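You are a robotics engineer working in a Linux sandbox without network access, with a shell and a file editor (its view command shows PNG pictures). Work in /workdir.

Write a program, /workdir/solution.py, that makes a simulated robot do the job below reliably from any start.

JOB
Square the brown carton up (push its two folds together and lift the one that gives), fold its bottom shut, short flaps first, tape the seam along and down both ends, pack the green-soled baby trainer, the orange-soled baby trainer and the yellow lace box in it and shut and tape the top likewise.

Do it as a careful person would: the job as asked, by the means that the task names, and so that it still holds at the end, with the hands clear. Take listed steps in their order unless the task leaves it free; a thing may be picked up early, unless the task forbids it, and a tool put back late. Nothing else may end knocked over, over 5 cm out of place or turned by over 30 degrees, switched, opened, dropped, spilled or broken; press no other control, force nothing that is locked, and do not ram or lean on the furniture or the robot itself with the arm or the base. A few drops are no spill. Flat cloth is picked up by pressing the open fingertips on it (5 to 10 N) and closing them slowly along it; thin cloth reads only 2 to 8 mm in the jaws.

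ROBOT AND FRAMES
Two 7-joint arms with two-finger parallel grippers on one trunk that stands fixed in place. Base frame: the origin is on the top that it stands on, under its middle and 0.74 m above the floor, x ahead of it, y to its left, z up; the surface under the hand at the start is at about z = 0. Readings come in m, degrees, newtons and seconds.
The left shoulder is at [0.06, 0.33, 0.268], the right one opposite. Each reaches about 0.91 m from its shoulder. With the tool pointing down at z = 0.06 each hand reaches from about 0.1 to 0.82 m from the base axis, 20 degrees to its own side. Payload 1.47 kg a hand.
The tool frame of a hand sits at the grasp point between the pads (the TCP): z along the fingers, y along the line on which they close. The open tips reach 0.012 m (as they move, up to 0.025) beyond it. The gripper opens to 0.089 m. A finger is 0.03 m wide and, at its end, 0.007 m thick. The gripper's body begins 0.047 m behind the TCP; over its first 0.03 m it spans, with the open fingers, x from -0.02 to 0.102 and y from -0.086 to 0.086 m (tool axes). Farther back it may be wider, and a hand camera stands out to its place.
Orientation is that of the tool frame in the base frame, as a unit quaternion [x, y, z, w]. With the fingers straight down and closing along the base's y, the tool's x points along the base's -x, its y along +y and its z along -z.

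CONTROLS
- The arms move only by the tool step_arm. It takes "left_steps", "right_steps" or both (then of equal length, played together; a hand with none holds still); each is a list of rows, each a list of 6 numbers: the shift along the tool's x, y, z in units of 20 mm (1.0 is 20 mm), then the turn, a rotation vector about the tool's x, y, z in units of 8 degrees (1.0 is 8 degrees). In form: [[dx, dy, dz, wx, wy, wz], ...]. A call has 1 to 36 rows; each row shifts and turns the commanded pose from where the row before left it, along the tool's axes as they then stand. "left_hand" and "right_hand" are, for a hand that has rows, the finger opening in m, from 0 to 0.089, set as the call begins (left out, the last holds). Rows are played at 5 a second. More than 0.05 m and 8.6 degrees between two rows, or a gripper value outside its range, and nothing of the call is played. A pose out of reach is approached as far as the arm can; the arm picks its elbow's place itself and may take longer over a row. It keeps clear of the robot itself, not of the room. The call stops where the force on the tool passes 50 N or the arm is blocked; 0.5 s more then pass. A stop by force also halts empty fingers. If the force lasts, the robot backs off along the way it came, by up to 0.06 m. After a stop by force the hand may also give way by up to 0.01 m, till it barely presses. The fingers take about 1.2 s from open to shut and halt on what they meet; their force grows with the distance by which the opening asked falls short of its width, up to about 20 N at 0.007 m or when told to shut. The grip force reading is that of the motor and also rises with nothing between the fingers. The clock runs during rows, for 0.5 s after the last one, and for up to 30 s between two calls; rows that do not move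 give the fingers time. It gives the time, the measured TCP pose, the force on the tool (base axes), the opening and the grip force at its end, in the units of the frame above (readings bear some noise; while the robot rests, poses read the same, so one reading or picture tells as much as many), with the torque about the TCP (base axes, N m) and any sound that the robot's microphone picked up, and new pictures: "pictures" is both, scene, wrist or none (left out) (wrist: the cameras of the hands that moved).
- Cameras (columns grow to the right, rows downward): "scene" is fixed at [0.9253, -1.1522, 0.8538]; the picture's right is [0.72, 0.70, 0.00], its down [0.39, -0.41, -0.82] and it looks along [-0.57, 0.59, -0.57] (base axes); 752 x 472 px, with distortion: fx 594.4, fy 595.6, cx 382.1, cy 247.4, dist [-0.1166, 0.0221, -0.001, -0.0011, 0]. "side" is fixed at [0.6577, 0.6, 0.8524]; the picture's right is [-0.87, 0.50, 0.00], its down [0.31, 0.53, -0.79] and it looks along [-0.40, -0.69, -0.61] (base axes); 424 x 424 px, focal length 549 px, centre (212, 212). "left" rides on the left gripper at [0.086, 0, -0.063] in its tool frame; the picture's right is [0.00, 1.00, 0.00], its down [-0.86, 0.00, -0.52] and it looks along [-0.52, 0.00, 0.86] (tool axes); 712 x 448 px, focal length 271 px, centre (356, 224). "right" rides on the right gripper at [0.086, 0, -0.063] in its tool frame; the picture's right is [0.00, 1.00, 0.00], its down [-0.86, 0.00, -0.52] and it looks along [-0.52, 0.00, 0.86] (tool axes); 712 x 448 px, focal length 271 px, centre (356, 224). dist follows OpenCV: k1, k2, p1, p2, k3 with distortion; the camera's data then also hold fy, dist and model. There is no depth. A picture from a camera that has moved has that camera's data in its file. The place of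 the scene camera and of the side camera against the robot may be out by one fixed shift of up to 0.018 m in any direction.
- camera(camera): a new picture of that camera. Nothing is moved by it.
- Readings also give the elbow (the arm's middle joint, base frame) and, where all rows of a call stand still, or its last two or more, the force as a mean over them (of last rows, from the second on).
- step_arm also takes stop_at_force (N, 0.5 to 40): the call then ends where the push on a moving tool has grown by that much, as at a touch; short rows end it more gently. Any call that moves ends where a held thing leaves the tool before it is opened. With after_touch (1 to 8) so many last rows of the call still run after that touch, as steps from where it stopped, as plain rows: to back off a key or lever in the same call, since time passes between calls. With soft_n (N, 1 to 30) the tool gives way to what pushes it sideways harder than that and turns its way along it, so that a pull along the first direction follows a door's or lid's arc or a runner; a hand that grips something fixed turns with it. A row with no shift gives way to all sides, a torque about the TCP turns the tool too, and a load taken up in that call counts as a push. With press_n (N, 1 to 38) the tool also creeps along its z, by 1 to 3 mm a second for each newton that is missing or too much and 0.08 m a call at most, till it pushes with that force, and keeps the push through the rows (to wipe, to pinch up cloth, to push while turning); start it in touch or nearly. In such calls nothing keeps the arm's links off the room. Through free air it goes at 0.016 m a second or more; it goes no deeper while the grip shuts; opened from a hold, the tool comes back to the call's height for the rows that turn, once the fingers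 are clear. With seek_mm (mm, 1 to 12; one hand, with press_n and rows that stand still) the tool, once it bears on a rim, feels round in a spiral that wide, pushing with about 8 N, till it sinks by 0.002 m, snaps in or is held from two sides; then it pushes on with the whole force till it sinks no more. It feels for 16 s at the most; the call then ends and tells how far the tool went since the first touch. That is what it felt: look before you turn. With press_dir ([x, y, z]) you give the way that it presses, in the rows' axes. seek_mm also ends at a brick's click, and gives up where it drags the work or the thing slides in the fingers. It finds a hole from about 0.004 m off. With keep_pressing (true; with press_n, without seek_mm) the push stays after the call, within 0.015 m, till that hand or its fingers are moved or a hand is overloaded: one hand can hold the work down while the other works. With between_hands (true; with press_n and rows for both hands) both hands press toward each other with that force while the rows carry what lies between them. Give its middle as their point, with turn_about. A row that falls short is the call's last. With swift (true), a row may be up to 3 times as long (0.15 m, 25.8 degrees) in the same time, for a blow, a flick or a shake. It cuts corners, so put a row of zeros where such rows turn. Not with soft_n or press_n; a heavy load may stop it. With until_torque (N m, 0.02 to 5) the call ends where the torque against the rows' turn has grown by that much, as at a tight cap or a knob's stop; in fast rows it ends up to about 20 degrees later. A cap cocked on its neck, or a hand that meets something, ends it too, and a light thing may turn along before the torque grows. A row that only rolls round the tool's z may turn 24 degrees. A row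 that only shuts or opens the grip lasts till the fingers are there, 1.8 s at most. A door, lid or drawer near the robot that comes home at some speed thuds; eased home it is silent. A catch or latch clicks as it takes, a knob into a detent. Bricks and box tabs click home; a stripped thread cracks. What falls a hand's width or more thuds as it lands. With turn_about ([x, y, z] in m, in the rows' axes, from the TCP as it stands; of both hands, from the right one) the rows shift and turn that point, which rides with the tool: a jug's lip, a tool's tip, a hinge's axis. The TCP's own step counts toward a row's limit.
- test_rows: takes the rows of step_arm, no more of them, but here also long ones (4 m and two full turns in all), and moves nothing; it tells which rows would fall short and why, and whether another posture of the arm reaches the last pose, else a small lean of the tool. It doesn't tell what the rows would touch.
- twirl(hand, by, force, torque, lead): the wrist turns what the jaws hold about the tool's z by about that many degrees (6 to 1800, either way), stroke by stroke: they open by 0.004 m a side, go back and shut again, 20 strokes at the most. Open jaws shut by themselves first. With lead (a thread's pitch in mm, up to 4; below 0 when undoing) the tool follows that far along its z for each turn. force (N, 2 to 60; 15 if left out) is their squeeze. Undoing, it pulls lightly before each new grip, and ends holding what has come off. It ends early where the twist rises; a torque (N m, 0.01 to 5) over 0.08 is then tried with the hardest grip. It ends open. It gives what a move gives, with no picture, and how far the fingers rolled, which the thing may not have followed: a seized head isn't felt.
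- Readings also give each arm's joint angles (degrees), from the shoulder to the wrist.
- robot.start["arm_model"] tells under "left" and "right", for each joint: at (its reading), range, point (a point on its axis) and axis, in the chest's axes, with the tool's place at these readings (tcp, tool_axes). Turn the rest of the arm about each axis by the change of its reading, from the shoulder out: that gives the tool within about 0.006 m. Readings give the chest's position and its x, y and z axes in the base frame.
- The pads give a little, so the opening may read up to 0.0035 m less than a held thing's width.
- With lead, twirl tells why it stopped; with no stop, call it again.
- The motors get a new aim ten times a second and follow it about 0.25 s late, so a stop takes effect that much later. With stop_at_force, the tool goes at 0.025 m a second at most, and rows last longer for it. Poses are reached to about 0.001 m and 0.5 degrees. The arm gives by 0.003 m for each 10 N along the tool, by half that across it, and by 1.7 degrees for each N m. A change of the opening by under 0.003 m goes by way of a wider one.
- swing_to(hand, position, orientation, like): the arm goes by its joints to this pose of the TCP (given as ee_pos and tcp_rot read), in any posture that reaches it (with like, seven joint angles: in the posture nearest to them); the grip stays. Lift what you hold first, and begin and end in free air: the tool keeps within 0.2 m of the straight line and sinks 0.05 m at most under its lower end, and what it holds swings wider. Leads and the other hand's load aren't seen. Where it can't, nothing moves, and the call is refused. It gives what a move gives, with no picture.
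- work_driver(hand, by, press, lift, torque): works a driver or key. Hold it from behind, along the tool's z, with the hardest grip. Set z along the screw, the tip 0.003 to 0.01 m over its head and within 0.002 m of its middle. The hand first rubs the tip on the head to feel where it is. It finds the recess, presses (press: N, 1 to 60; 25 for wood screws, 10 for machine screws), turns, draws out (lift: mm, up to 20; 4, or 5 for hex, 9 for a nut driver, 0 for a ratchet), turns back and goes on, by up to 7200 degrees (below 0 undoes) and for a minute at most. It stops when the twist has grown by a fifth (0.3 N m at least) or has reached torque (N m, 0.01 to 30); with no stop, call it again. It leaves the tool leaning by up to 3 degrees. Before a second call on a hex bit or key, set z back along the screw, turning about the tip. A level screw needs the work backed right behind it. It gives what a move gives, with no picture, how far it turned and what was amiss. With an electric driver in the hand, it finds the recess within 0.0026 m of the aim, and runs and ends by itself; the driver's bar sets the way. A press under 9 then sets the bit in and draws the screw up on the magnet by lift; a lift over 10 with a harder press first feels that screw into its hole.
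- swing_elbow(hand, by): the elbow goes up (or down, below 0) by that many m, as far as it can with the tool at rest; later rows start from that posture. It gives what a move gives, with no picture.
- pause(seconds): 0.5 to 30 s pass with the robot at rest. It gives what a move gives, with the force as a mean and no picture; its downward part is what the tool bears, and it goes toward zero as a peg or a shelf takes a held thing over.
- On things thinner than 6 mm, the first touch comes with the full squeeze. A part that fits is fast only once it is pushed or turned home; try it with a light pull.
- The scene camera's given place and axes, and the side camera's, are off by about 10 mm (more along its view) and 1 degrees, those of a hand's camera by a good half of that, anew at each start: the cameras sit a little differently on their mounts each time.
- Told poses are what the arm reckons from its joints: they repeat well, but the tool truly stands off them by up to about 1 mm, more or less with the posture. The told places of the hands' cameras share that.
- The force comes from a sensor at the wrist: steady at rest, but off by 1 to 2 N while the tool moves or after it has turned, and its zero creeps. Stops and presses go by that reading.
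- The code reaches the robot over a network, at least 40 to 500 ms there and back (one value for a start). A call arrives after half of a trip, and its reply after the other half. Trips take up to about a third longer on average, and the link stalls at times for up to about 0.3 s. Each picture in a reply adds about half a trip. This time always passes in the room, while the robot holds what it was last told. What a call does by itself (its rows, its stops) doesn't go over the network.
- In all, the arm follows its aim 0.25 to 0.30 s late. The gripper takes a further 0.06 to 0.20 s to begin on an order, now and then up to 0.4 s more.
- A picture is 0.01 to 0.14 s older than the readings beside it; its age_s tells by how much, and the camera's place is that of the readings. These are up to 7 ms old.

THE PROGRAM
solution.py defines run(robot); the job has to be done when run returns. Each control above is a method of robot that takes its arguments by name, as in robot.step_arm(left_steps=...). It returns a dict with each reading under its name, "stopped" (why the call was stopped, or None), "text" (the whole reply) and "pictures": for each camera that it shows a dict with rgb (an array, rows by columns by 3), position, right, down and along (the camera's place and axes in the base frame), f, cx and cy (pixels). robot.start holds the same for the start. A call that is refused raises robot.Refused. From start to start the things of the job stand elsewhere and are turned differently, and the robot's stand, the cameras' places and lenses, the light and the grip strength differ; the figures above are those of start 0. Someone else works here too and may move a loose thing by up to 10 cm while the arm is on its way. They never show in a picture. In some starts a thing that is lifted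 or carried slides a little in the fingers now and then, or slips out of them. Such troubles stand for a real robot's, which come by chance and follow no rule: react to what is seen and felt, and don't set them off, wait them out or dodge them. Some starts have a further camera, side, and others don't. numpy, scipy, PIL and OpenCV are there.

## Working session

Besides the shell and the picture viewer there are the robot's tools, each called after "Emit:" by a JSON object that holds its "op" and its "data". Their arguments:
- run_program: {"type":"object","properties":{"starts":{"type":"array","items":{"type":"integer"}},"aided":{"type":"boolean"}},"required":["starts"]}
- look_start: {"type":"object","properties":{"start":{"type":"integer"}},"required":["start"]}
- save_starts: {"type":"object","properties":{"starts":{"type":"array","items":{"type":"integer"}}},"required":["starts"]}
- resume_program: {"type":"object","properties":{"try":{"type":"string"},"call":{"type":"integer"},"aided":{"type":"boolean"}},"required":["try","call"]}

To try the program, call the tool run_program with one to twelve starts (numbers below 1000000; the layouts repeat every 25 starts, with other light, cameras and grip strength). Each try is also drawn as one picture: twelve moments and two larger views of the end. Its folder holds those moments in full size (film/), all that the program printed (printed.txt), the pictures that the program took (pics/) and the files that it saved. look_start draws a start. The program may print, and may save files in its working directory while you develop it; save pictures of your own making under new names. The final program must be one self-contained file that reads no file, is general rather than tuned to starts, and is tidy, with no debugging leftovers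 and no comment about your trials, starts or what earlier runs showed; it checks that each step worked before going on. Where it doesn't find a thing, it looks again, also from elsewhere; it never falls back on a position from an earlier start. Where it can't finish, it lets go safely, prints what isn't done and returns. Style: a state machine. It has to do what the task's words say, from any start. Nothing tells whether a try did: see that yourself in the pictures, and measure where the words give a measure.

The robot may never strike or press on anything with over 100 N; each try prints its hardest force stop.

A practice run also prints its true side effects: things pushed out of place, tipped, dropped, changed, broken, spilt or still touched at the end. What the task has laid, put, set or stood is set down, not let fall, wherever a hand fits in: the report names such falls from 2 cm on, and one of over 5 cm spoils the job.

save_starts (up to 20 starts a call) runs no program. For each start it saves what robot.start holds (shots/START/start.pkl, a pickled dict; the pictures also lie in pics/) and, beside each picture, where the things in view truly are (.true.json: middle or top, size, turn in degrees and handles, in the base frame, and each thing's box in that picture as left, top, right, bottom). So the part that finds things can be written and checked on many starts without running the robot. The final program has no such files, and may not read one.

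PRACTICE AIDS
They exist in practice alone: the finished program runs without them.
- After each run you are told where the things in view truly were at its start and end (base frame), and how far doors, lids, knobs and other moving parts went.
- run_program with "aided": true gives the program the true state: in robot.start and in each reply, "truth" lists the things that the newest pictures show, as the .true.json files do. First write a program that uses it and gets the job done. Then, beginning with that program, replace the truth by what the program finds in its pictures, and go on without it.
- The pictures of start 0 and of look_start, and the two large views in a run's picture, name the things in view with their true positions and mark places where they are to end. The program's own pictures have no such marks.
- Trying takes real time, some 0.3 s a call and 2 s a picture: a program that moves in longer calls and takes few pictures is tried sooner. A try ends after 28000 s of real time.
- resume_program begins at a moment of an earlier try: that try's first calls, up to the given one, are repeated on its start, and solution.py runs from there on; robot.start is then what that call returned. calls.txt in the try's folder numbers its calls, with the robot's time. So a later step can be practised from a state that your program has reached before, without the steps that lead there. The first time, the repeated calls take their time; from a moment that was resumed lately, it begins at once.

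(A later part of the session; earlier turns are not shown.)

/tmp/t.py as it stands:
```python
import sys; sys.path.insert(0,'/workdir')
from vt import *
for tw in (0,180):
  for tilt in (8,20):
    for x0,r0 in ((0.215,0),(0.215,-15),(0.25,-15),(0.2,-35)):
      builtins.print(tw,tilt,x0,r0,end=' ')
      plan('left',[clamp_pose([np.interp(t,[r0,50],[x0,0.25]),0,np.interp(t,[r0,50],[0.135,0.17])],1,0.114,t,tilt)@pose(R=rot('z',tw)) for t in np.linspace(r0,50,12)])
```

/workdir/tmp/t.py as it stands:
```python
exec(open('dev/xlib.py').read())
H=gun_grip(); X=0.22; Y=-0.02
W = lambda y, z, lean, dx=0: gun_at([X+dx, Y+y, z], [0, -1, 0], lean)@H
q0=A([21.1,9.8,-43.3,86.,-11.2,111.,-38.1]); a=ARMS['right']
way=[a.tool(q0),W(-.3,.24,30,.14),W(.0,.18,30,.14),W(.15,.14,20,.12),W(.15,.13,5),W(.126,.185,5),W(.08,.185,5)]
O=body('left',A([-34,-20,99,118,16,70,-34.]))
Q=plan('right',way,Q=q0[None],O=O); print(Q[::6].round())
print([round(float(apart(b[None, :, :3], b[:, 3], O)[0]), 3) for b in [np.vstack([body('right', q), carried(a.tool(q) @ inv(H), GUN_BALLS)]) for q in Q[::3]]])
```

```bash
cd /workdir && ls && wc -l src/*.py dev/*.py && cat dev/judge.py && cat dev/t.py && cat mk
```

```text
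__pycache__
cp
dev
ed.py
fake.py
harvest.py
last
lay.py
lg
mk
mont.py
off.py
par
pics
res
runs
shots
snd
solution.py
src
start0
tmp
vis.py
vt.py
zoom.py
   125 src/a_geom.py
   472 src/b_arm.py
   144 src/c_things.py
   232 src/d1_sight.py
   203 src/d2_eyes.py
   858 src/e_job.py
    50 dev/cheat.py
    18 dev/e1.py
    18 dev/e10.py
     5 dev/e11.py
    16 dev/e12.py
    15 dev/e13.py
    20 dev/e14.py
    15 dev/e15.py
    12 dev/e16.py
    15 dev/e17.py
     4 dev/e18.py
     5 dev/e19.py
    14 dev/e2.py
    25 dev/e3.py
    24 dev/e4.py
    24 dev/e5.py
    19 dev/e6.py
    17 dev/e7.py
    18 dev/e8.py
    16 dev/e9.py
    75 dev/hook.py
    77 dev/judge.py
     1 dev/mem.py
    15 dev/s1.py
     1 dev/t.py
    16 dev/x1.py
    10 dev/x2.py
    14 dev/x3.py
   408 dev/xlib.py
  3001 total
TRUE_NAME = {GREEN: 'green-soled baby trainer', ORANGE: 'orange-soled baby trainer', LACES: 'yellow lace box', GUN: 'red tape gun', CARTON: 'brown carton', LEAFLET: 'leaflet'}
def true_place(name, shape='flat'):
    t = SPY.truth[TRUE_NAME[name]]; T = on_table(*t['centre'][:2], t['yaw'])
    if name == CARTON and shape not in (FLAT, LYING):
        a = np.array(t['centre']); b = np.array(SPY.truth['brown carton back wall']['centre']); c = (a + b) / 2
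        d = np.array(SPY.truth['brown carton left wall']['centre']) - SPY.truth['brown carton right wall']['centre']
        return on_table(c[0], c[1], np.degrees(np.arctan2(d[1], d[0])) - 90) @ shift(-0.0355 * (shape == ON_SIDE), 0, 0)
    if name in (GREEN, ORANGE, CARTON): return T @ turn(Z, 90)
    if name == LEAFLET: return T @ turn(Z, 90) @ shift(-0.0965, 0, 0)
    return T
def verr(name, T, stance=FLAT):
    try: E = inv(true_place(name, stance)) @ T
    except KeyError: return 0, 0, 0
    return E[0, 3] * 1000, E[1, 3] * 1000, wrap(yaw_of(E), 180 if name == LACES else 360)
_search, _locate, _find, _survey, _inc = search, locate, Eyes.find, Eyes.survey, Eyes.in_carton
def search(*a):
    global LAST_SEARCH; LAST_SEARCH = _search(*a); return LAST_SEARCH
def locate(*a):
    global LAST_FIT; LAST_FIT = _locate(*a); return LAST_FIT
def keep(tag, views, **more):
    import zlib
    pickle.dump(dict(views=[dict(hand=v.hand, n=v.n, clear=np.packbits(v.clear)) for v in views], mounts=JOB.eyes.mounts, greys=JOB.eyes.greys, truth=SPY.truth, stance=JOB.eyes.stance, flaps=JOB.eyes.flaps, places=dict(JOB.eyes.places), state=JOB.state, **more), open(f'see_{SPY.n:04d}_{tag[:5].strip()}.pkl', 'wb'))
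_view = Eyes.view; PICS = 0
def view(self, hand):
    global PICS, LAST_VIEW; LAST_VIEW = v = _view(self, hand); PICS += 1; v.n = PICS; return v
def find(self, name, views, area, yaws):
    keep(name, views, name=name, area=area, yaws=yaws)
    ok = _find(self, name, views, area, yaws); e = verr(name, self.places[name], self.stance) if ok else (0, 0, 0)
    odd = not ok or LAST_FIT[0] < .6 or norm(np.subtract(e[:2], (2, -5) if name == GUN else 0)) > 4.5 and SPY.truth or abs(e[2]) > 3
    log('    SEE' if odd else '    see', name[:6], self.stance if name == CARTON else '', *([fmt(self.places[name][:2, 3], 1000), f'{yaw_of(self.places[name]):.0f}'] if ok else ['NO']), f'n{len(LAST_SEARCH)} q{LAST_FIT[0]:.2f} e', fmt(e), fmt(LAST_FIT[2] * ([57] + [1] * 4)[:len(LAST_FIT[2])]) if ok else '', SPY.brief() if name == CARTON and VERBOSE > 1 else '')
    return ok
def survey(self, names):
    try: return _survey(self, names)
    finally: log('    see leaflet', fmt(verr(LEAFLET, self.places[LEAFLET])) if LEAFLET in self.places else None)
def in_carton(self, name):
    ok = _inc(self, name); keep('i' + name, [LAST_VIEW], name=name); t = SPY.truth.get(TRUE_NAME[name], {})
    log('    see' if ok else '    SEE', 'inside', name[:6], ok, f'n{len(LAST_SEARCH)}', fmt(apply(inv(self.places[CARTON]), t.get('centre', (0, 0, 0))), 1000), t.get('tilt')); return ok or LENIENT
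LENIENT = False
Eyes.view, Eyes.find, Eyes.survey, Eyes.in_carton = view, find, survey, in_carton


_fit = fit_outline
def fit_outline(*a):
    global LAST_OUT; LAST_OUT = _fit(*a); return LAST_OUT
_still, _inh = Eyes.lies_still, Eyes.in_hand
def lies_still(self, name, hand):
    ok = _still(self, name, hand); keep('s' + name, [LAST_VIEW], name=name); e = verr(name, self.places[name]); truly = norm(e[:2]) < 12; d = gap(LAST_OUT[1], self.places[name])
    log('    see' if ok and truly else '    SEE', 'still', name[:6], ok, f'q{LAST_OUT[0]:.2f} d{d[0] * 1000:.0f} a{d[1]:.0f} e', fmt(e)); return truly if LENIENT and SPY.truth else ok
def in_hand(self, name, hand, hold):
    h = _inh(self, name, hand, hold); T = self.rig.pose(hand) @ inv(hold if h is None else h); t = SPY.fresh.get(TRUE_NAME[name]); keep('h' + name, [LAST_VIEW], name=name, T=T, hold=hold if h is None else h)
    e = apply(inv(T), t['centre']) - (-.002, .005, .029) if t else np.zeros(3); D = GUN_HOLD @ inv(hold if h is None else h)
    log('    HELD' if norm(e) > .006 or h is None else '    held', f'q{LAST_OUT[0]:.2f} pivot {rotation_vector(D)[1]:.1f} roller', fmt(apply(D, GUN_ROLLER) - GUN_ROLLER, 1000), 'e', fmt(e, 1000), f'w{self.rig.width(hand) * 1000:.1f}'); return h
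Eyes.lies_still, Eyes.in_hand = lies_still, in_hand
_check = Job.check_hold
def check_hold(self):
    tag = traceback.extract_stack()[-2].name; name, hand, hold = self.held
    if tag != 'take_hold' and name != GUN and SPY.truth and 'NoView' not in globals():
        self.eyes.view(hand); t = SPY.fresh.get(TRUE_NAME[name]); e = apply(hold @ inv(self.rig.pose(hand)), t['centre']) - (0, 0, EXTENT[name][2][1] / 2) if t else np.ones(3)
        log('    HELD' if norm(e) > .008 else '    held', name[:5], tag, fmt(e, 1000), f'w{self.rig.width(hand) * 1000:.1f}')
    _check(self)
Job.check_hold = check_hold
_roll = Job.roll_on
def roll_on(self, way, normal, push, *a):
    hand = RIGHT
    rec = []; take = self.rig.take_in
    def t(rep): take(rep); rec.append((self.rig.force(hand) @ normal, ''.join(l for l in rep['text'].split('\n') if l.startswith('heard'))))
    self.rig.take_in = t
    try: return _roll(self, way, normal, push, *a)
    finally:
        del self.rig.take_in; log('    roll', self.eyes.stance[:3], self.state[5:10], push, ':', *[f'{f - rec[0][0]:.1f}' + '*' * h.count('rip') + 'S' * h.count('snap') for f, h in rec[1:]])
Job.roll_on = roll_on
_any = Eyes.find_anywhere
def find_anywhere(self, name, views):
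    ok = _any(self, name, views); t = SPY.truth.get(TRUE_NAME[name])
    if name in self.rolls or t and t['tilt'] > 20 and name != CARTON: log('    SEE fallen', name[:6], self.rolls.get(name), f'q{ok:.2f}', fmt(self.places[name][:2, 3], 1000), f'{yaw_of(self.places[name]):.0f}', t and (fmt(t['centre'], 1000), t['yaw'], t['tilt']))
    return ok
Eyes.find_anywhere = find_anywhere
MAX_STEPS=110; VERBOSE=1
#!/bin/bash
# ./mk            final program;  ./mk a b ..  program + dev/hook.py + dev/a.py + dev/b.py
cd /workdir; cat src/*.py $( [ $# -gt 0 ] && echo dev/hook.py; for a in "$@"; do echo dev/$a.py; done) > solution.py; python3 -m py_compile solution.py
```

```bash
cd /workdir && cat src/e_job.py | sed -n 1,520p
```

```text
# ---------------------------------------------------------------- poses of the hands

TURNING_SPOT, SQUARING_SPOT, STANDING_SPOT = on_table(0.285, -0.075), on_table(0.232, 0.0), on_table(0.272, -0.035)
BENCH_DEPTH = 0.365
BENCH = [Block(BASE, (0.1, BENCH_DEPTH), (-0.28, 0.125), (0, 1)), Block(BASE, (0.2, 0.26), (-0.32, 0.18), (0, 1))]
GRASP_HEIGHT = {GREEN: 0.044, ORANGE: 0.044, LACES: 0.028}
GRASP_WIDTH = {GREEN: 0.043, ORANGE: 0.043, LACES: 0.039, GUN: 0.022}
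GUN_HOLD = shift(GUN_GRIP) @ down(0) @ turn(Y, 60)
TAPE_TAIL = 0.056


def both(way_of):
    return {hand: way_of(hand) for hand in HANDS}


def edge_on(hand, point, tilt, roll=0.0):
    """The hand, leaning out to its own side, with the narrow side of its fingertips at the point."""
    side = SIDE[hand]
    return shift(point) @ turn(Y, roll) @ turn(X, -side * tilt) @ down(90 * side) @ shift(0.015, 0, -0.023)


def on_long_flap(hand, hinges, angle, radius=0.055, away=0.0, y=-0.005):
    """The shut fingers on the outside of a long flap: the left hand's is the far one."""
    off, side = CARD + away, SIDE[hand]
    x = WIDTH / 2 - radius * sin(angle) + off * cos(angle) + 0.007
    return hinges @ edge_on(hand, (side * x, side * y, 0.014 + radius * cos(angle) + off * sin(angle)), 27, side * 10)


def sheet_way(sheet):
    """The places through which the flat carton goes to the squaring spot. It is turned round clear of the mast."""
    strokes = int(np.ceil(abs(yaw_of(sheet)) / 65))
    yaws = np.linspace(yaw_of(sheet), 0, strokes + 1) if strokes > 1 else ()
    stops = [TURNING_SPOT @ turn(Z, yaw) @ shift(0, WIDTH / 2, 0) for yaw in yaws]
    return [sheet, *(T for T in stops if gap(T, sheet)[0] > 0.025), SQUARING_SPOT]


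def gun_lift(back, aside):
    """Poses of the gun, in the frame in which it lay, as it is raised on its nose, which is drawn back and aside."""
    nose = shift(GUN_NOSE)
    angles = np.arange(0, 91, 5)
    way = [shift(-back * share, aside * share ** 2, z) @ nose @ turn(Y, angle) @ inv(nose) for angle, share, z
           in zip(angles, np.minimum(angles / 45, 1), np.interp(angles, [0, 5, 45, 70, 90], [0, 0.002, 0, 0, 0.008]))]
    return way + [raised(way[-1], 0.08)]


def grasps_of(name, along=None, pitches=(0, 15, -15, 30, -30, 45), headings=(0, 180), leans=(0,)):
    """Poses of the tool in a thing's frame that hold it across its width, the plainest first; by default the firm ones."""
    along = along or [0 if name == LACES else -0.012]
    return [shift(x, 0, GRASP_HEIGHT[name] + 0.02 * abs(sin(lean))) @ turn(X, lean) @ down(heading) @ turn(Y, pitch)
            for lean in leans for pitch in pitches for x in along for heading in headings]


def side_grasps(name, roll):
    """Poses of the tool that hold a fallen thing by its bottom and top."""
    side, middle = np.sign(roll), EXTENT[name][2][1] / 2
    return [rolled(name, roll) @ shift(0 if name == LACES else -0.022, side * (0.017 + 0.012 * abs(sin(pitch))), middle)
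            @ turn(X, -90 * side) @ down(heading) @ turn(Y, pitch) for pitch in (0, 20, -20, 40, -40) for heading in (0, 180)]


def approach(T):
    """The way down to T. Into the bay between the arms' bases it leads from the front."""
    above, (x, y) = raised(T, 0.1), T[:2, 3]
    entry = [shift(0.22 - x, np.clip(y, -0.14, 0.14) - y, 0.02) @ above] if x < 0.15 and abs(y) < 0.3 else []
    return [*entry, above, T]


def balls_of(name, hold):
    if name == GUN:
        return np.c_[apply(inv(hold), GUN_BALLS[:, :3]), GUN_BALLS[:, 3]]
    along, across, up = EXTENT[name]
    radius = max(across[1], up[1] / 2)
    centres = [(x, 0, up[1] / 2) for x in np.linspace(along[0] + radius, along[1] - radius, 4)]
    return np.c_[apply(inv(hold), centres), np.full(4, radius)]


class Berth:
    """Where one of the goods goes in the carton, how it has to be held for that, and the yaw at which it waits.

    Between the flaps the hand only fits near the middle, with its camera along the seam. So it leans
    to set a thing down toward one side, and then shoves it on to the wall. shove tells from which x
    to which the fingertips then go, how far the hand leans there, and how wide the fingers spread.
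    """

    def __init__(self, name, yaw, x, y, lean, along, pitches, shove=None):
        self.name, self.yaw, self.x, self.y, self.lean, self.shove = name, yaw, x, y, lean, shove
        self.holds = grasps_of(name, [along], pitches, [0], [0])
        if name == LACES:
            self.holds += [turn(Z, 180) @ hold for hold in self.holds]

    def tool(self, carton, hold):
        level = turn(Z, -90 * np.sign(hold[0, 0])) @ hold
        height = 2 * CARD + level[2, 3] * cos(self.lean) + EXTENT[self.name][1][1] * sin(abs(self.lean))
        return carton @ shift(self.x, self.y + level[1, 3], height) @ turn(Y, -self.lean) @ shift(-level[:3, 3]) @ level

    def shoving(self, carton):
        first, last, lean, _ = self.shove
        return [carton @ shift(x, 0.047, z) @ turn(Y, -tilt) @ down(-90) @ turn(Y, -5) @ shift(0, 0, -tip_length(0))
                for x, z, tilt in ((first, 0.21, 0), (first, 0.09, 0), (first, 0.013, 0), (last, 0.013, lean), (last, 0.21, lean))]


BERTHS = {LACES: Berth(LACES, 0, 0.019, 0.06, 20, 0.018, (-8, 0, -18), shove=(-0.009, 0.027, 14, 0)),
          ORANGE: Berth(ORANGE, 0, -0.019, 0.03, -20, -0.006, (-5, 3, -18), shove=(0.013, 0.006, 0, 0.04)),
          GREEN: Berth(GREEN, 180, 0.003, -0.028, 4, -0.02, (20, 14, 26))}


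class Seam:
    """The poses of both hands for taping. The gun is drawn from the carton's left end to its right.

    slip is how far the roller is, in the gun's frame, from where a true hold would have it.
    """

    ASIDE = shift(0.131, -0.036, 0.205) @ down(-97) @ turn(Y, 20)

    def __init__(self, carton, top, slip):
        self.carton, self.top, self.slip = carton, top, slip
        out, over = END + ROLLER_RADIUS, ROLLER_RADIUS
        self.crossing = [self.roller(-0.12, 0.085, 20), self.roller(0.125, 0.085, 10)]
        self.coming = [self.roller(out + 0.02, 0.075, 12), self.roller(out + 0.03, -0.04, 6)]
        self.first_end = [self.roller(out, z, 5) for z in np.linspace(-TAPE_TAIL, -0.012, 4)]
        self.first_edge = self.roller(out + 0.008, over + 0.01, 8)
        self.along = [self.roller(y, over, np.interp(y, [-0.11, 0.06], [25, 3])) for y in np.linspace(0.104, -0.104, 9)]
        self.last_edge = [self.roller(-0.104, over + 0.018, lean) for lean in range(32, 73, 8)] + [self.roller(-out - 0.01, over + 0.01, 72)]
        self.last_end = [self.roller(-out, z, 72) for z in np.linspace(-0.013, -TAPE_TAIL, 4)]
        self.cut = self.roller(-out - 0.11, 0.01 - TAPE_TAIL, 65)
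        self.holding, self.steadying = self.holder(-0.056, -42, 28), self.holder(-0.025, -35, 15)
        self.over_flaps = [raised(self.ASIDE, max(top - 0.11, 0)), raised(self.holder(-0.068, -50, 35), 0.083)]

    def roller(self, y, z, lean):
        """The gun leans along the seam, and at the left end also a little away from the left arm."""
        upright = turn(Y, np.interp(y, [-0.05, 0.06], [0, 3])) @ turn(X, lean) @ turn(Y, 90)
        return self.carton @ shift(0, y, self.top + z) @ upright @ shift(-self.slip - GUN_ROLLER) @ GUN_HOLD

    def holder(self, y, heading, pitch):
        return shift(apply(self.carton, (0, y, self.top))) @ down(heading) @ turn(Y, pitch) @ shift(0.009, 0, -tip_length(OPEN))

    def rehearsal(self):
        """The ways of both hands through all of the taping."""
        stages = [(raised(self.ASIDE, 0.09), self.crossing[:1]), (self.ASIDE, self.crossing),
                  (self.over_flaps[0], self.crossing[1:]), (self.over_flaps[1], self.crossing[1:] + self.coming),
                  (self.holding, [self.coming[1], self.first_end[0], self.first_end[-1], self.first_edge, self.along[1]]),
                  (raised(self.holding, 0.04), self.along[1:2]), (self.ASIDE, [self.along[1], self.along[-1], self.last_edge[-1]]),
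                  (self.steadying, [self.last_edge[-1], self.last_end[-1], self.cut])]
        return {LEFT: [left for left, rights in stages for _ in rights], RIGHT: [T for _, rights in stages for T in rights]}


# ---------------------------------------------------------------- the job

TRIES, VISITS = 7, 20
RECOVERY = {'back_off': 'free_hands', 'free_hands': 'weigh_up', 'weigh_up': 'give_up', 'survey': 'back_off',
            'put_upright': 'back_off', 'give_up': 'done'}
RESUME = {'place_sheet': 'clear_bench', 'square_up': 'clear_bench', 'fold_last_flap': 'pin_short_flaps', 'tuck_in': 'pack',
          **dict.fromkeys(('hold_flaps', 'tape_first_end', 'tape_seam', 'tape_last_end', 'check_seam'), 'take_gun')}


class Job:
    """Each state is a method that returns the name of the next state.

    A state that meets trouble leads to back_off, unless RECOVERY says otherwise. Once the hands
    are free and the table has been surveyed anew, the work goes on where RESUME says.
    """

    def __init__(self, robot):
        self.rig = Rig(robot)
        self.eyes = Eyes(self.rig)
        self.state, self.resume_at = 'survey', 'clear_bench'
        self.home = {}
        self.laid_out, self.packed, self.taped, self.dropped = [], [], [], []
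        self.held, self.slip, self.aside = None, np.zeros(3), 0.0
        self.visits, self.failures = collections.Counter(), collections.Counter()

    def run(self):
        while self.state != 'done':
            state = self.state
            self.visits[state] += 1
            try:
                self.state = self.step() if self.visits[state] <= VISITS else 'give_up'
            except (Trouble, self.rig.robot.Refused) as trouble:
                print(f'{state}: {trouble}')
                self.failures[state] += 1
                if state not in RECOVERY:
                    self.resume_at = RESUME.get(state, state)
                self.state = RECOVERY.get(state, 'back_off')
            if state not in RECOVERY and (self.state not in RECOVERY or self.failures[state] % 3 == 0):
                self.rig.dead_ends.clear()

    def step(self):
        return getattr(self, self.state)()

    # at the start, and after trouble

    def back_off(self):
        rig = self.rig
        low = {hand: T for hand, T in rig.aim.items() if T[2, 3] < 0.3 or len(rig.load[hand])}
        if low:
            rig.move({hand: [shift(0, -0.1 * T[1, 2], 0.13) @ T] for hand, T in low.items()}, step=0.005, stop_at_force=25)
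        return 'free_hands'

    def free_hands(self):
        if self.held and self.still_held():
            name, hand, hold = self.held
            if name == GUN:
                self.lay_gun_down()
            else:
                spots = [self.eyes.places[name], *(spot for _, spot in itertools.islice(self.free_spots(name), 40))]
                self.lay_down(spots[self.rig.choose([approach(spot @ hold) for spot in spots], (), [hand])[2] or 0])
        return 'weigh_up'

    def weigh_up(self):
        return 'give_up' if self.held or max(self.failures.values()) > TRIES else 'survey'

    def survey(self):
        eyes = self.eyes
        if self.resume_at == 'pack' and eyes.in_carton(self.unpacked()[0]):
            return 'tuck_in'
        eyes.survey([CARTON, GUN, *self.unpacked()])
        self.home = {**eyes.places, **self.home}
        return 'put_upright' if eyes.rolls else self.resume_at

    def put_upright(self):
        """Takes a fallen thing by its bottom and top, and sets it down turned so far back that it settles on its bottom."""
        rig, (name, roll) = self.rig, min(self.eyes.rolls.items())
        edge = shift(0, -np.sign(roll) * EXTENT[name][1][1], 0)
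        tilted = raised(edge @ turn(X, 33 * np.sign(roll)) @ inv(edge), 0.003) @ inv(rolled(name, roll))
        offsets = sorted(itertools.product(np.arange(-0.15, 0.16, 0.05), repeat=2), key=norm)
        spots = [shift(*offset, 0) @ self.eyes.places[name] @ turn(Z, yaw) for offset in offsets for yaw in range(0, 360, 30)]
        spots = [spot for spot in spots if self.is_free(name, spot, 0.03)][:120]
        for _, hand, hold in self.takings(name, side_grasps(name, roll)):
            ways = [[raised(T, 0.1), T, T @ shift(0, 0, -0.06), raised(T @ shift(0, 0, -0.06), 0.1)]
                    for T in (spot @ tilted @ hold for spot in spots)]
            cost, _, index = rig.choose(ways, [name], [hand], FAIR)
            if cost < 4 * FAIR:
                break
        else:
            raise Trouble(f'no hand gets at the fallen {name}')
        way = ways[index]
        self.pick(name, hand, hold)
        rig.ready_alone(hand, way)
        rig.move({hand: way[:2]}, step=0.005, stop_at_force=4)
        self.let_go(rig.width(hand) + 0.012)
        self.eyes.note(name, spots[index])
        rig.follow({hand: way[2:]}, step=0.006)
        return 'survey'

    def give_up(self):
        rig = self.rig
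        if self.held:
            hand = self.held[1]
            rig.move({hand: [raised(rig.aim[hand], -rig.aim[hand][2, 3])]}, step=0.005, stop_at_force=3)
            self.let_go(OPEN)
            self.back_off()
        steps = {'square the carton up': self.eyes.stance != FLAT, 'shut and tape its bottom': INVERTED in self.taped,
                 **{'pack the ' + name: name in self.packed for name in GOODS}, 'shut and tape its top': UPRIGHT in self.taped}
        print('Not done:', ', '.join(step for step, done in steps.items() if not done) or 'tidy up')
        return 'done'

    # making room

    def bench(self):
        """The room that the work on the carton needs."""
        sheets = fill_in({CARTON: sheet_way(self.eyes.places[CARTON])}, 0.03, 10)[CARTON] if self.eyes.stance == FLAT else []
        return BENCH + [Block(T, *SHEET) for T in sheets]

    def clear_bench(self):
        """Lays the goods in a row beside the bench, the outermost first and the lace box last."""
        places = self.eyes.places
        waiting = [name for name in GOODS if name not in self.laid_out or nearest(self.bench(), footprint(name, places[name])) < 0]
        if not waiting:
            return 'ease_leaflet_back'
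        self.set_aside(max(waiting, key=lambda name: (name != LACES, places[name][1, 3])))
        return 'clear_bench'

    def others(self, name):
        return [block for other, group in self.rig.obstacles.items() if other not in (name, 'fence') for block in group]

    def opening(self, name):
        return 0.079 if name in self.eyes.rolls else 0.066

    def easiest_hold(self, name, place, holds, hands=HANDS):
        """Which hand takes a thing most easily by which of the holds: (cost, hand, hold)."""
        fingers = finger_balls(self.opening(name))
        holds = [hold for hold in holds if nearest(self.others(name), apply(place @ hold, fingers[:, :3])) > 0.002]
        cost, hand, index = self.rig.choose([approach(place @ hold) for hold in holds], [name], hands)
        return cost, hand, holds[index] if hand else None

    def takings(self, name, holds):
        """The ways to take a thing where it lies, as (cost, hand, hold), the easiest first."""
        found = [self.easiest_hold(name, self.eyes.places[name], [hold], [hand]) for hand in HANDS for hold in holds]
        return sorted((taking for taking in found if taking[1]), key=lambda taking: taking[0])

    def packing_cost(self, name, place):
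        """How awkward it will be to take a thing from a place once the carton stands."""
        self.rig.obstacles[UPRIGHT] = carton_blocks(STANDING_SPOT, UPRIGHT)
        cost = self.easiest_hold(name, place, BERTHS[name].holds, [LEFT])[0]
        del self.rig.obstacles[UPRIGHT]
        return cost

    def grasp(self, name, hand, hold, onward=()):
        """Closes the hand on one of the goods, looking on the way down whether it still lies there."""
        rig, eyes = self.rig, self.eyes
        place = eyes.places[name]
        way = approach(place @ hold)
        rig.grip({hand: self.opening(name)})
        rig.ready_alone(hand, [*way, *onward], [name])
        rig.follow({hand: way[:-1]})
        distance, angle = gap(eyes.spot(name, hand), place)
        if distance > 0.015 or angle > 12:
            raise Trouble(f'the {name} is not where it was')
        for height in (0.042, 0):
            rig.follow({hand: [raised(eyes.places[name] @ hold, height)]}, step=0.005, stop_at_force=7)
            if not eyes.lies_still(name, hand):
                raise Trouble(f'the {name} is not where it was')
        self.take_hold(name, hand, hold)

    def pick(self, name, hand, hold):
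        self.grasp(name, hand, hold)
        self.rig.follow({hand: approach(self.rig.aim[hand])[::-1]}, step=0.015)
        self.check_hold()

    def take_hold(self, name, hand, hold):
        rig = self.rig
        rig.grip({hand: 0})
        self.held, rig.load[hand] = (name, hand, hold), balls_of(name, hold)
        self.check_hold()
        del rig.obstacles[name]

    def let_go(self, opening):
        hand = self.held[1]
        self.held, self.rig.load[hand] = None, NO_BALLS
        self.rig.grip({hand: opening})

    def still_held(self):
        name, hand, _ = self.held
        if abs(self.rig.width(hand) / GRASP_WIDTH[name] - 1) > 0.5:
            self.dropped.append(name)
            self.let_go(OPEN)
        return bool(self.held)

    def check_hold(self):
        name = self.held[0]
        if not self.still_held():
            raise Trouble(f'the {name} is not in the hand')

    def is_free(self, name, spot, room):
        return self.eyes.bare(footprint(name, spot, 0.016)) and nearest(self.others(name), footprint(name, spot)) > room

    def free_spots(self, name):
        """Places beside the bench with room all round, the best first, each with the cost of straying from the row."""
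        bench, offered = self.bench(), []
        grid = itertools.product(np.arange(0.2, 0.5, 0.01), np.arange(0.1, 0.375, 0.01), range(-180, 180, 15))
        period = 180 if name == LACES else 360
        for cost, x, y, yaw in sorted((((x - 0.315) / 0.05) ** 2 - y / 0.03 + (wrap(yaw, period) / 20) ** 2, x, y, yaw) for x, y, yaw in grid):
            spot = on_table(x, y, BERTHS[name].yaw + yaw)
            if (self.is_free(name, spot, 0.026) and nearest(bench, footprint(name, spot)) > 0.012
                    and all(np.any(np.greater(gap(spot, T), (0.025, 10))) for _, T in offered)):
                offered.append((cost, spot))
                yield cost - offered[0][0], spot

    def easiest_move(self, name):
        """Which hand best carries a thing by which firm hold to which free spot; None if every way is awkward."""
        takings = [taking for taking in self.takings(name, grasps_of(name)) if taking[0] < 2 * FAIR]
        limit, best = 5 * FAIR, None
        for spot_cost, spot in self.free_spots(name):
            if not takings or takings[0][0] + spot_cost + EASY > limit:
                break
            spot_cost += self.packing_cost(name, spot)
            for cost, hand, hold in takings:
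                if cost + spot_cost < limit:
                    cost += spot_cost + self.easiest_hold(name, spot, [hold], [hand])[0]
                    if cost < limit:
                        limit, best = cost, (hand, hold, spot)
        return best

    def set_aside(self, name):
        """Carries one of the goods to a spot from where it is easy to pack, or else drags it out into the open."""
        move = self.easiest_move(name)
        if move:
            hand, hold, spot = move
            self.pick(name, hand, hold)
            self.lay_down(spot)
            self.laid_out.append(name)
        else:
            self.draw_out(name)

    def draw_out(self, name):
        """Drags a thing away from the nearest arm's base by its far end. On the table a poor hold will do."""
        rig, place = self.rig, self.eyes.places[name]

        def openness(T):
            return min(norm(T[:2, 3] - arm.shoulder[:2]) for arm in rig.arms.values())

        end = max(0.035, -0.035, key=lambda along: openness(place @ shift(along, 0, 0)))
        spots = [shift(length * cos(heading), length * sin(heading), 0) @ place for length in (0.08, 0.15) for heading in range(-90, 91, 15)]
        spots = [spot for spot in spots if openness(spot) > openness(place) + 0.04 and self.is_free(name, spot, 0.012)]
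        limit, best = TOO_AWKWARD, None
        for cost, hand, hold in self.takings(name, grasps_of(name, [end], range(-45, 61, 15), leans=(0, 12, -12, 20, -20))):
            leaning = (hold[2, 1] / 0.2) ** 2
            if cost + leaning + EASY < limit:
                cost, found, index = rig.choose([approach(place @ hold) + approach(spot @ hold)[::-1] for spot in spots], [name], [hand], FAIR)
                if found and cost + leaning < limit:
                    limit, best = cost + leaning, (hand, hold, spots[index])
        if not best:
            raise Trouble(f'no hand gets at the {name}')
        hand, hold, spot = best
        self.grasp(name, hand, hold, approach(spot @ hold)[::-1])
        rig.follow({hand: [spot @ hold]}, step=0.005, stop_at_force=15)
        self.leave_at(spot)

    def lay_down(self, spot):
        rig, (_, hand, hold) = self.rig, self.held
        way = approach(spot @ hold)
        rig.ready_alone(hand, way)
        rig.follow({hand: way[:-1]})
        self.lower(way[-1], 0.05)
        self.leave_at(spot)

    def lower(self, T, leeway):
        """Lowers the held thing till it stands, which it has to with the hand at most the leeway above T."""
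        rig, (name, hand, _) = self.rig, self.held
        self.check_hold()
        if rig.move({hand: [raised(T, 0.012)]}, step=0.0055, stop_at_force=10):
            rig.touch(hand, raised(T, -0.006), 2.5)
        if rig.pose(hand)[2, 3] > T[2, 3] + leeway:
            raise Trouble(f'the {name} does not go all the way down')

    def leave_at(self, spot):
        rig, (name, hand, hold) = self.rig, self.held
        way = approach(spot @ hold)
        self.let_go(self.opening(name))
        self.eyes.note(name, spot)
        rig.follow({hand: way[-2:-1]})
        self.eyes.spot(name, hand)
        rig.follow({hand: way[:1]})

    def slide(self, name, target, holds, opening):
        """Slides a flat-topped thing to the target under the fingertips, set on it as one of the holds says."""
        rig, place = self.rig, self.eyes.places[name]
        rig.grip(both(lambda hand: opening))
        ways = [[raised(place @ hold, 0.07), *(blend(place, target, share) @ hold for share in np.linspace(0, 1, 9))] for hold in holds]
        _, hand, index = rig.choose(ways, [name])
        if not hand:
            raise Trouble(f'no hand gets at the {name}')
        rig.ready_alone(hand, ways[index], [name])
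        way = ways[index][1:]
        rig.follow({hand: [raised(way[0], 0.012)]}, step=0.01)
        if not rig.touch(hand, raised(way[0], -0.012), 5):
            raise Trouble(f'the fingers do not meet the {name}')
        way = [raised(T, rig.aim[hand][2, 3] - T[2, 3] - 0.002) for T in way]
        rig.follow({hand: way[:1]}, settle=1)
        rig.follow({hand: way[1:]}, step=0.008, angle=3, settle=1)
        rig.follow({hand: [raised(way[-1], 0.09)]})
        self.eyes.note(name, target)

    def ease_leaflet_back(self):
        """Pushes each end of the leaflet's foot back a little if it reaches onto the bench."""
        rig, leaflet = self.rig, self.eyes.places.get(LEAFLET)
        foot = np.outer(np.linspace(-0.5, 0.5, 15), Y) * LEAFLET_WIDTH + 0.01 * Z
        if leaflet is None or nearest(BENCH, apply(leaflet, foot)) > 0:
            return 'place_sheet'
        line = min(BENCH_DEPTH, self.home[LEAFLET][0, 3] + 0.03)
        rig.grip(both(lambda hand: 0))
        for x, y, _ in sorted(apply(leaflet, foot[[2, -3]]), key=lambda end: end[0]):
            ways = [[shift(along, y, z) @ turn(Y, -10) @ turn(X, lean) @ down(heading) @ shift(0, 0, -tip_length(0))
                     for along, z in ((x - 0.03, 0.1), (x - 0.03, 0.024), (line + 0.004, 0.024), (line - 0.02, 0.1))]
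                    for lean in (0, 30, -30) for heading in (90, -90)]
            _, hand, index = rig.choose(ways, [LEAFLET, CARTON])
            if hand and x < line + 0.01:
                rig.ready_alone(hand, ways[index], [LEAFLET, CARTON])
                rig.follow({hand: ways[index]}, step=0.005, stop_at_force=15)
        self.eyes.note(LEAFLET, on_table(line + 0.001, leaflet[1, 3]))
        return 'place_sheet'

    # squaring up

    def place_sheet(self):
        """Slides the flat carton to where both hands can reach its folds."""
        sheet = self.eyes.carton()
        distance, angle = gap(sheet, SQUARING_SPOT)
        if distance < 0.008 and angle < 2.5:
            return 'square_up'
        holds = [shift(x, y - WIDTH / 2, HEIGHT[FLAT] + tip_length(OPEN)) @ down(heading)
                 for x, y in ((0, 0), (0, 0.04), (0.02, 0.08), (0.02, 0.12)) for heading in (90, -90)]
        self.slide(CARTON, sheet_way(sheet)[1], holds, OPEN)
        return 'place_sheet'

    def square_up(self):
        """Pushes the folds together, lifts the one that gives, and bends it past square so that it stays."""
        rig = self.rig
        sheet = self.eyes.places[CARTON]

        def frame(angle):
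            return sheet @ shift(0, np.interp(angle, [30, 75], [0, -0.085]), 0)

        def stop(angle, away=0.0):
            return frame(angle) @ edge_on(LEFT, (0, LENGTH / 2 + away, np.interp(angle, [35, 88], [0.002, 0.016])),
                                          np.interp(angle, [35, 88], [0, 27]))

        def lifter(angle, away=0.0, press=0.0):
            fold = (0, -LENGTH / 2 - WIDTH * cos(angle) - away, CARD + WIDTH * sin(angle) - press)
            tilt, overlap = np.interp(angle, [10, 60], [10, 20]), np.interp(angle, [10, 60, 80], [0.005, 0.02, 0.026])
            return (frame(angle) @ shift(fold) @ turn(Y, np.interp(angle, [30, 80], [12, 0])) @ turn(X, tilt) @ down(0)
                    @ shift(0, -OPEN / 2, overlap - tip_length(OPEN)))

        rising = np.arange(10, 89, 6)
        rig.grip({LEFT: 0.03, RIGHT: OPEN})
        rig.ready({LEFT: [raised(stop(2, 0.012), 0.08), stop(2, 0.012)] + [stop(a) for a in rising],
                   RIGHT: [raised(lifter(2, 0.015), 0.08), lifter(2, 0.015)] + [lifter(a) for a in rising]}, [CARTON])
        rig.follow({LEFT: [stop(2, 0.012)], RIGHT: [lifter(2, 0.015)]}, step=0.012, settle=1)
        squeeze = 0.006
        for angle in (2, 2, 2, 2.5, 3, 4, 6, 10):
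            rig.follow({LEFT: [stop(angle, -squeeze)], RIGHT: [lifter(angle, -squeeze)]}, step=0.003, settle=3)
            squeeze += np.clip((35 + rig.force(RIGHT)[1]) / 2500, -0.002, 0.005)
        easing = [(angle, -squeeze * max(0, 1 - (angle - 10) / 25)) for angle in rising]
        rig.follow({LEFT: [stop(*k) for k in easing], RIGHT: [lifter(*k) for k in easing]}, step=0.005, settle=1)
        for press in np.arange(0.006, 0.016, 0.0015):
            rig.follow({RIGHT: [lifter(88, 0, press)]}, settle=2)
            if rig.force(RIGHT)[2] > 9:
                break
        else:
```

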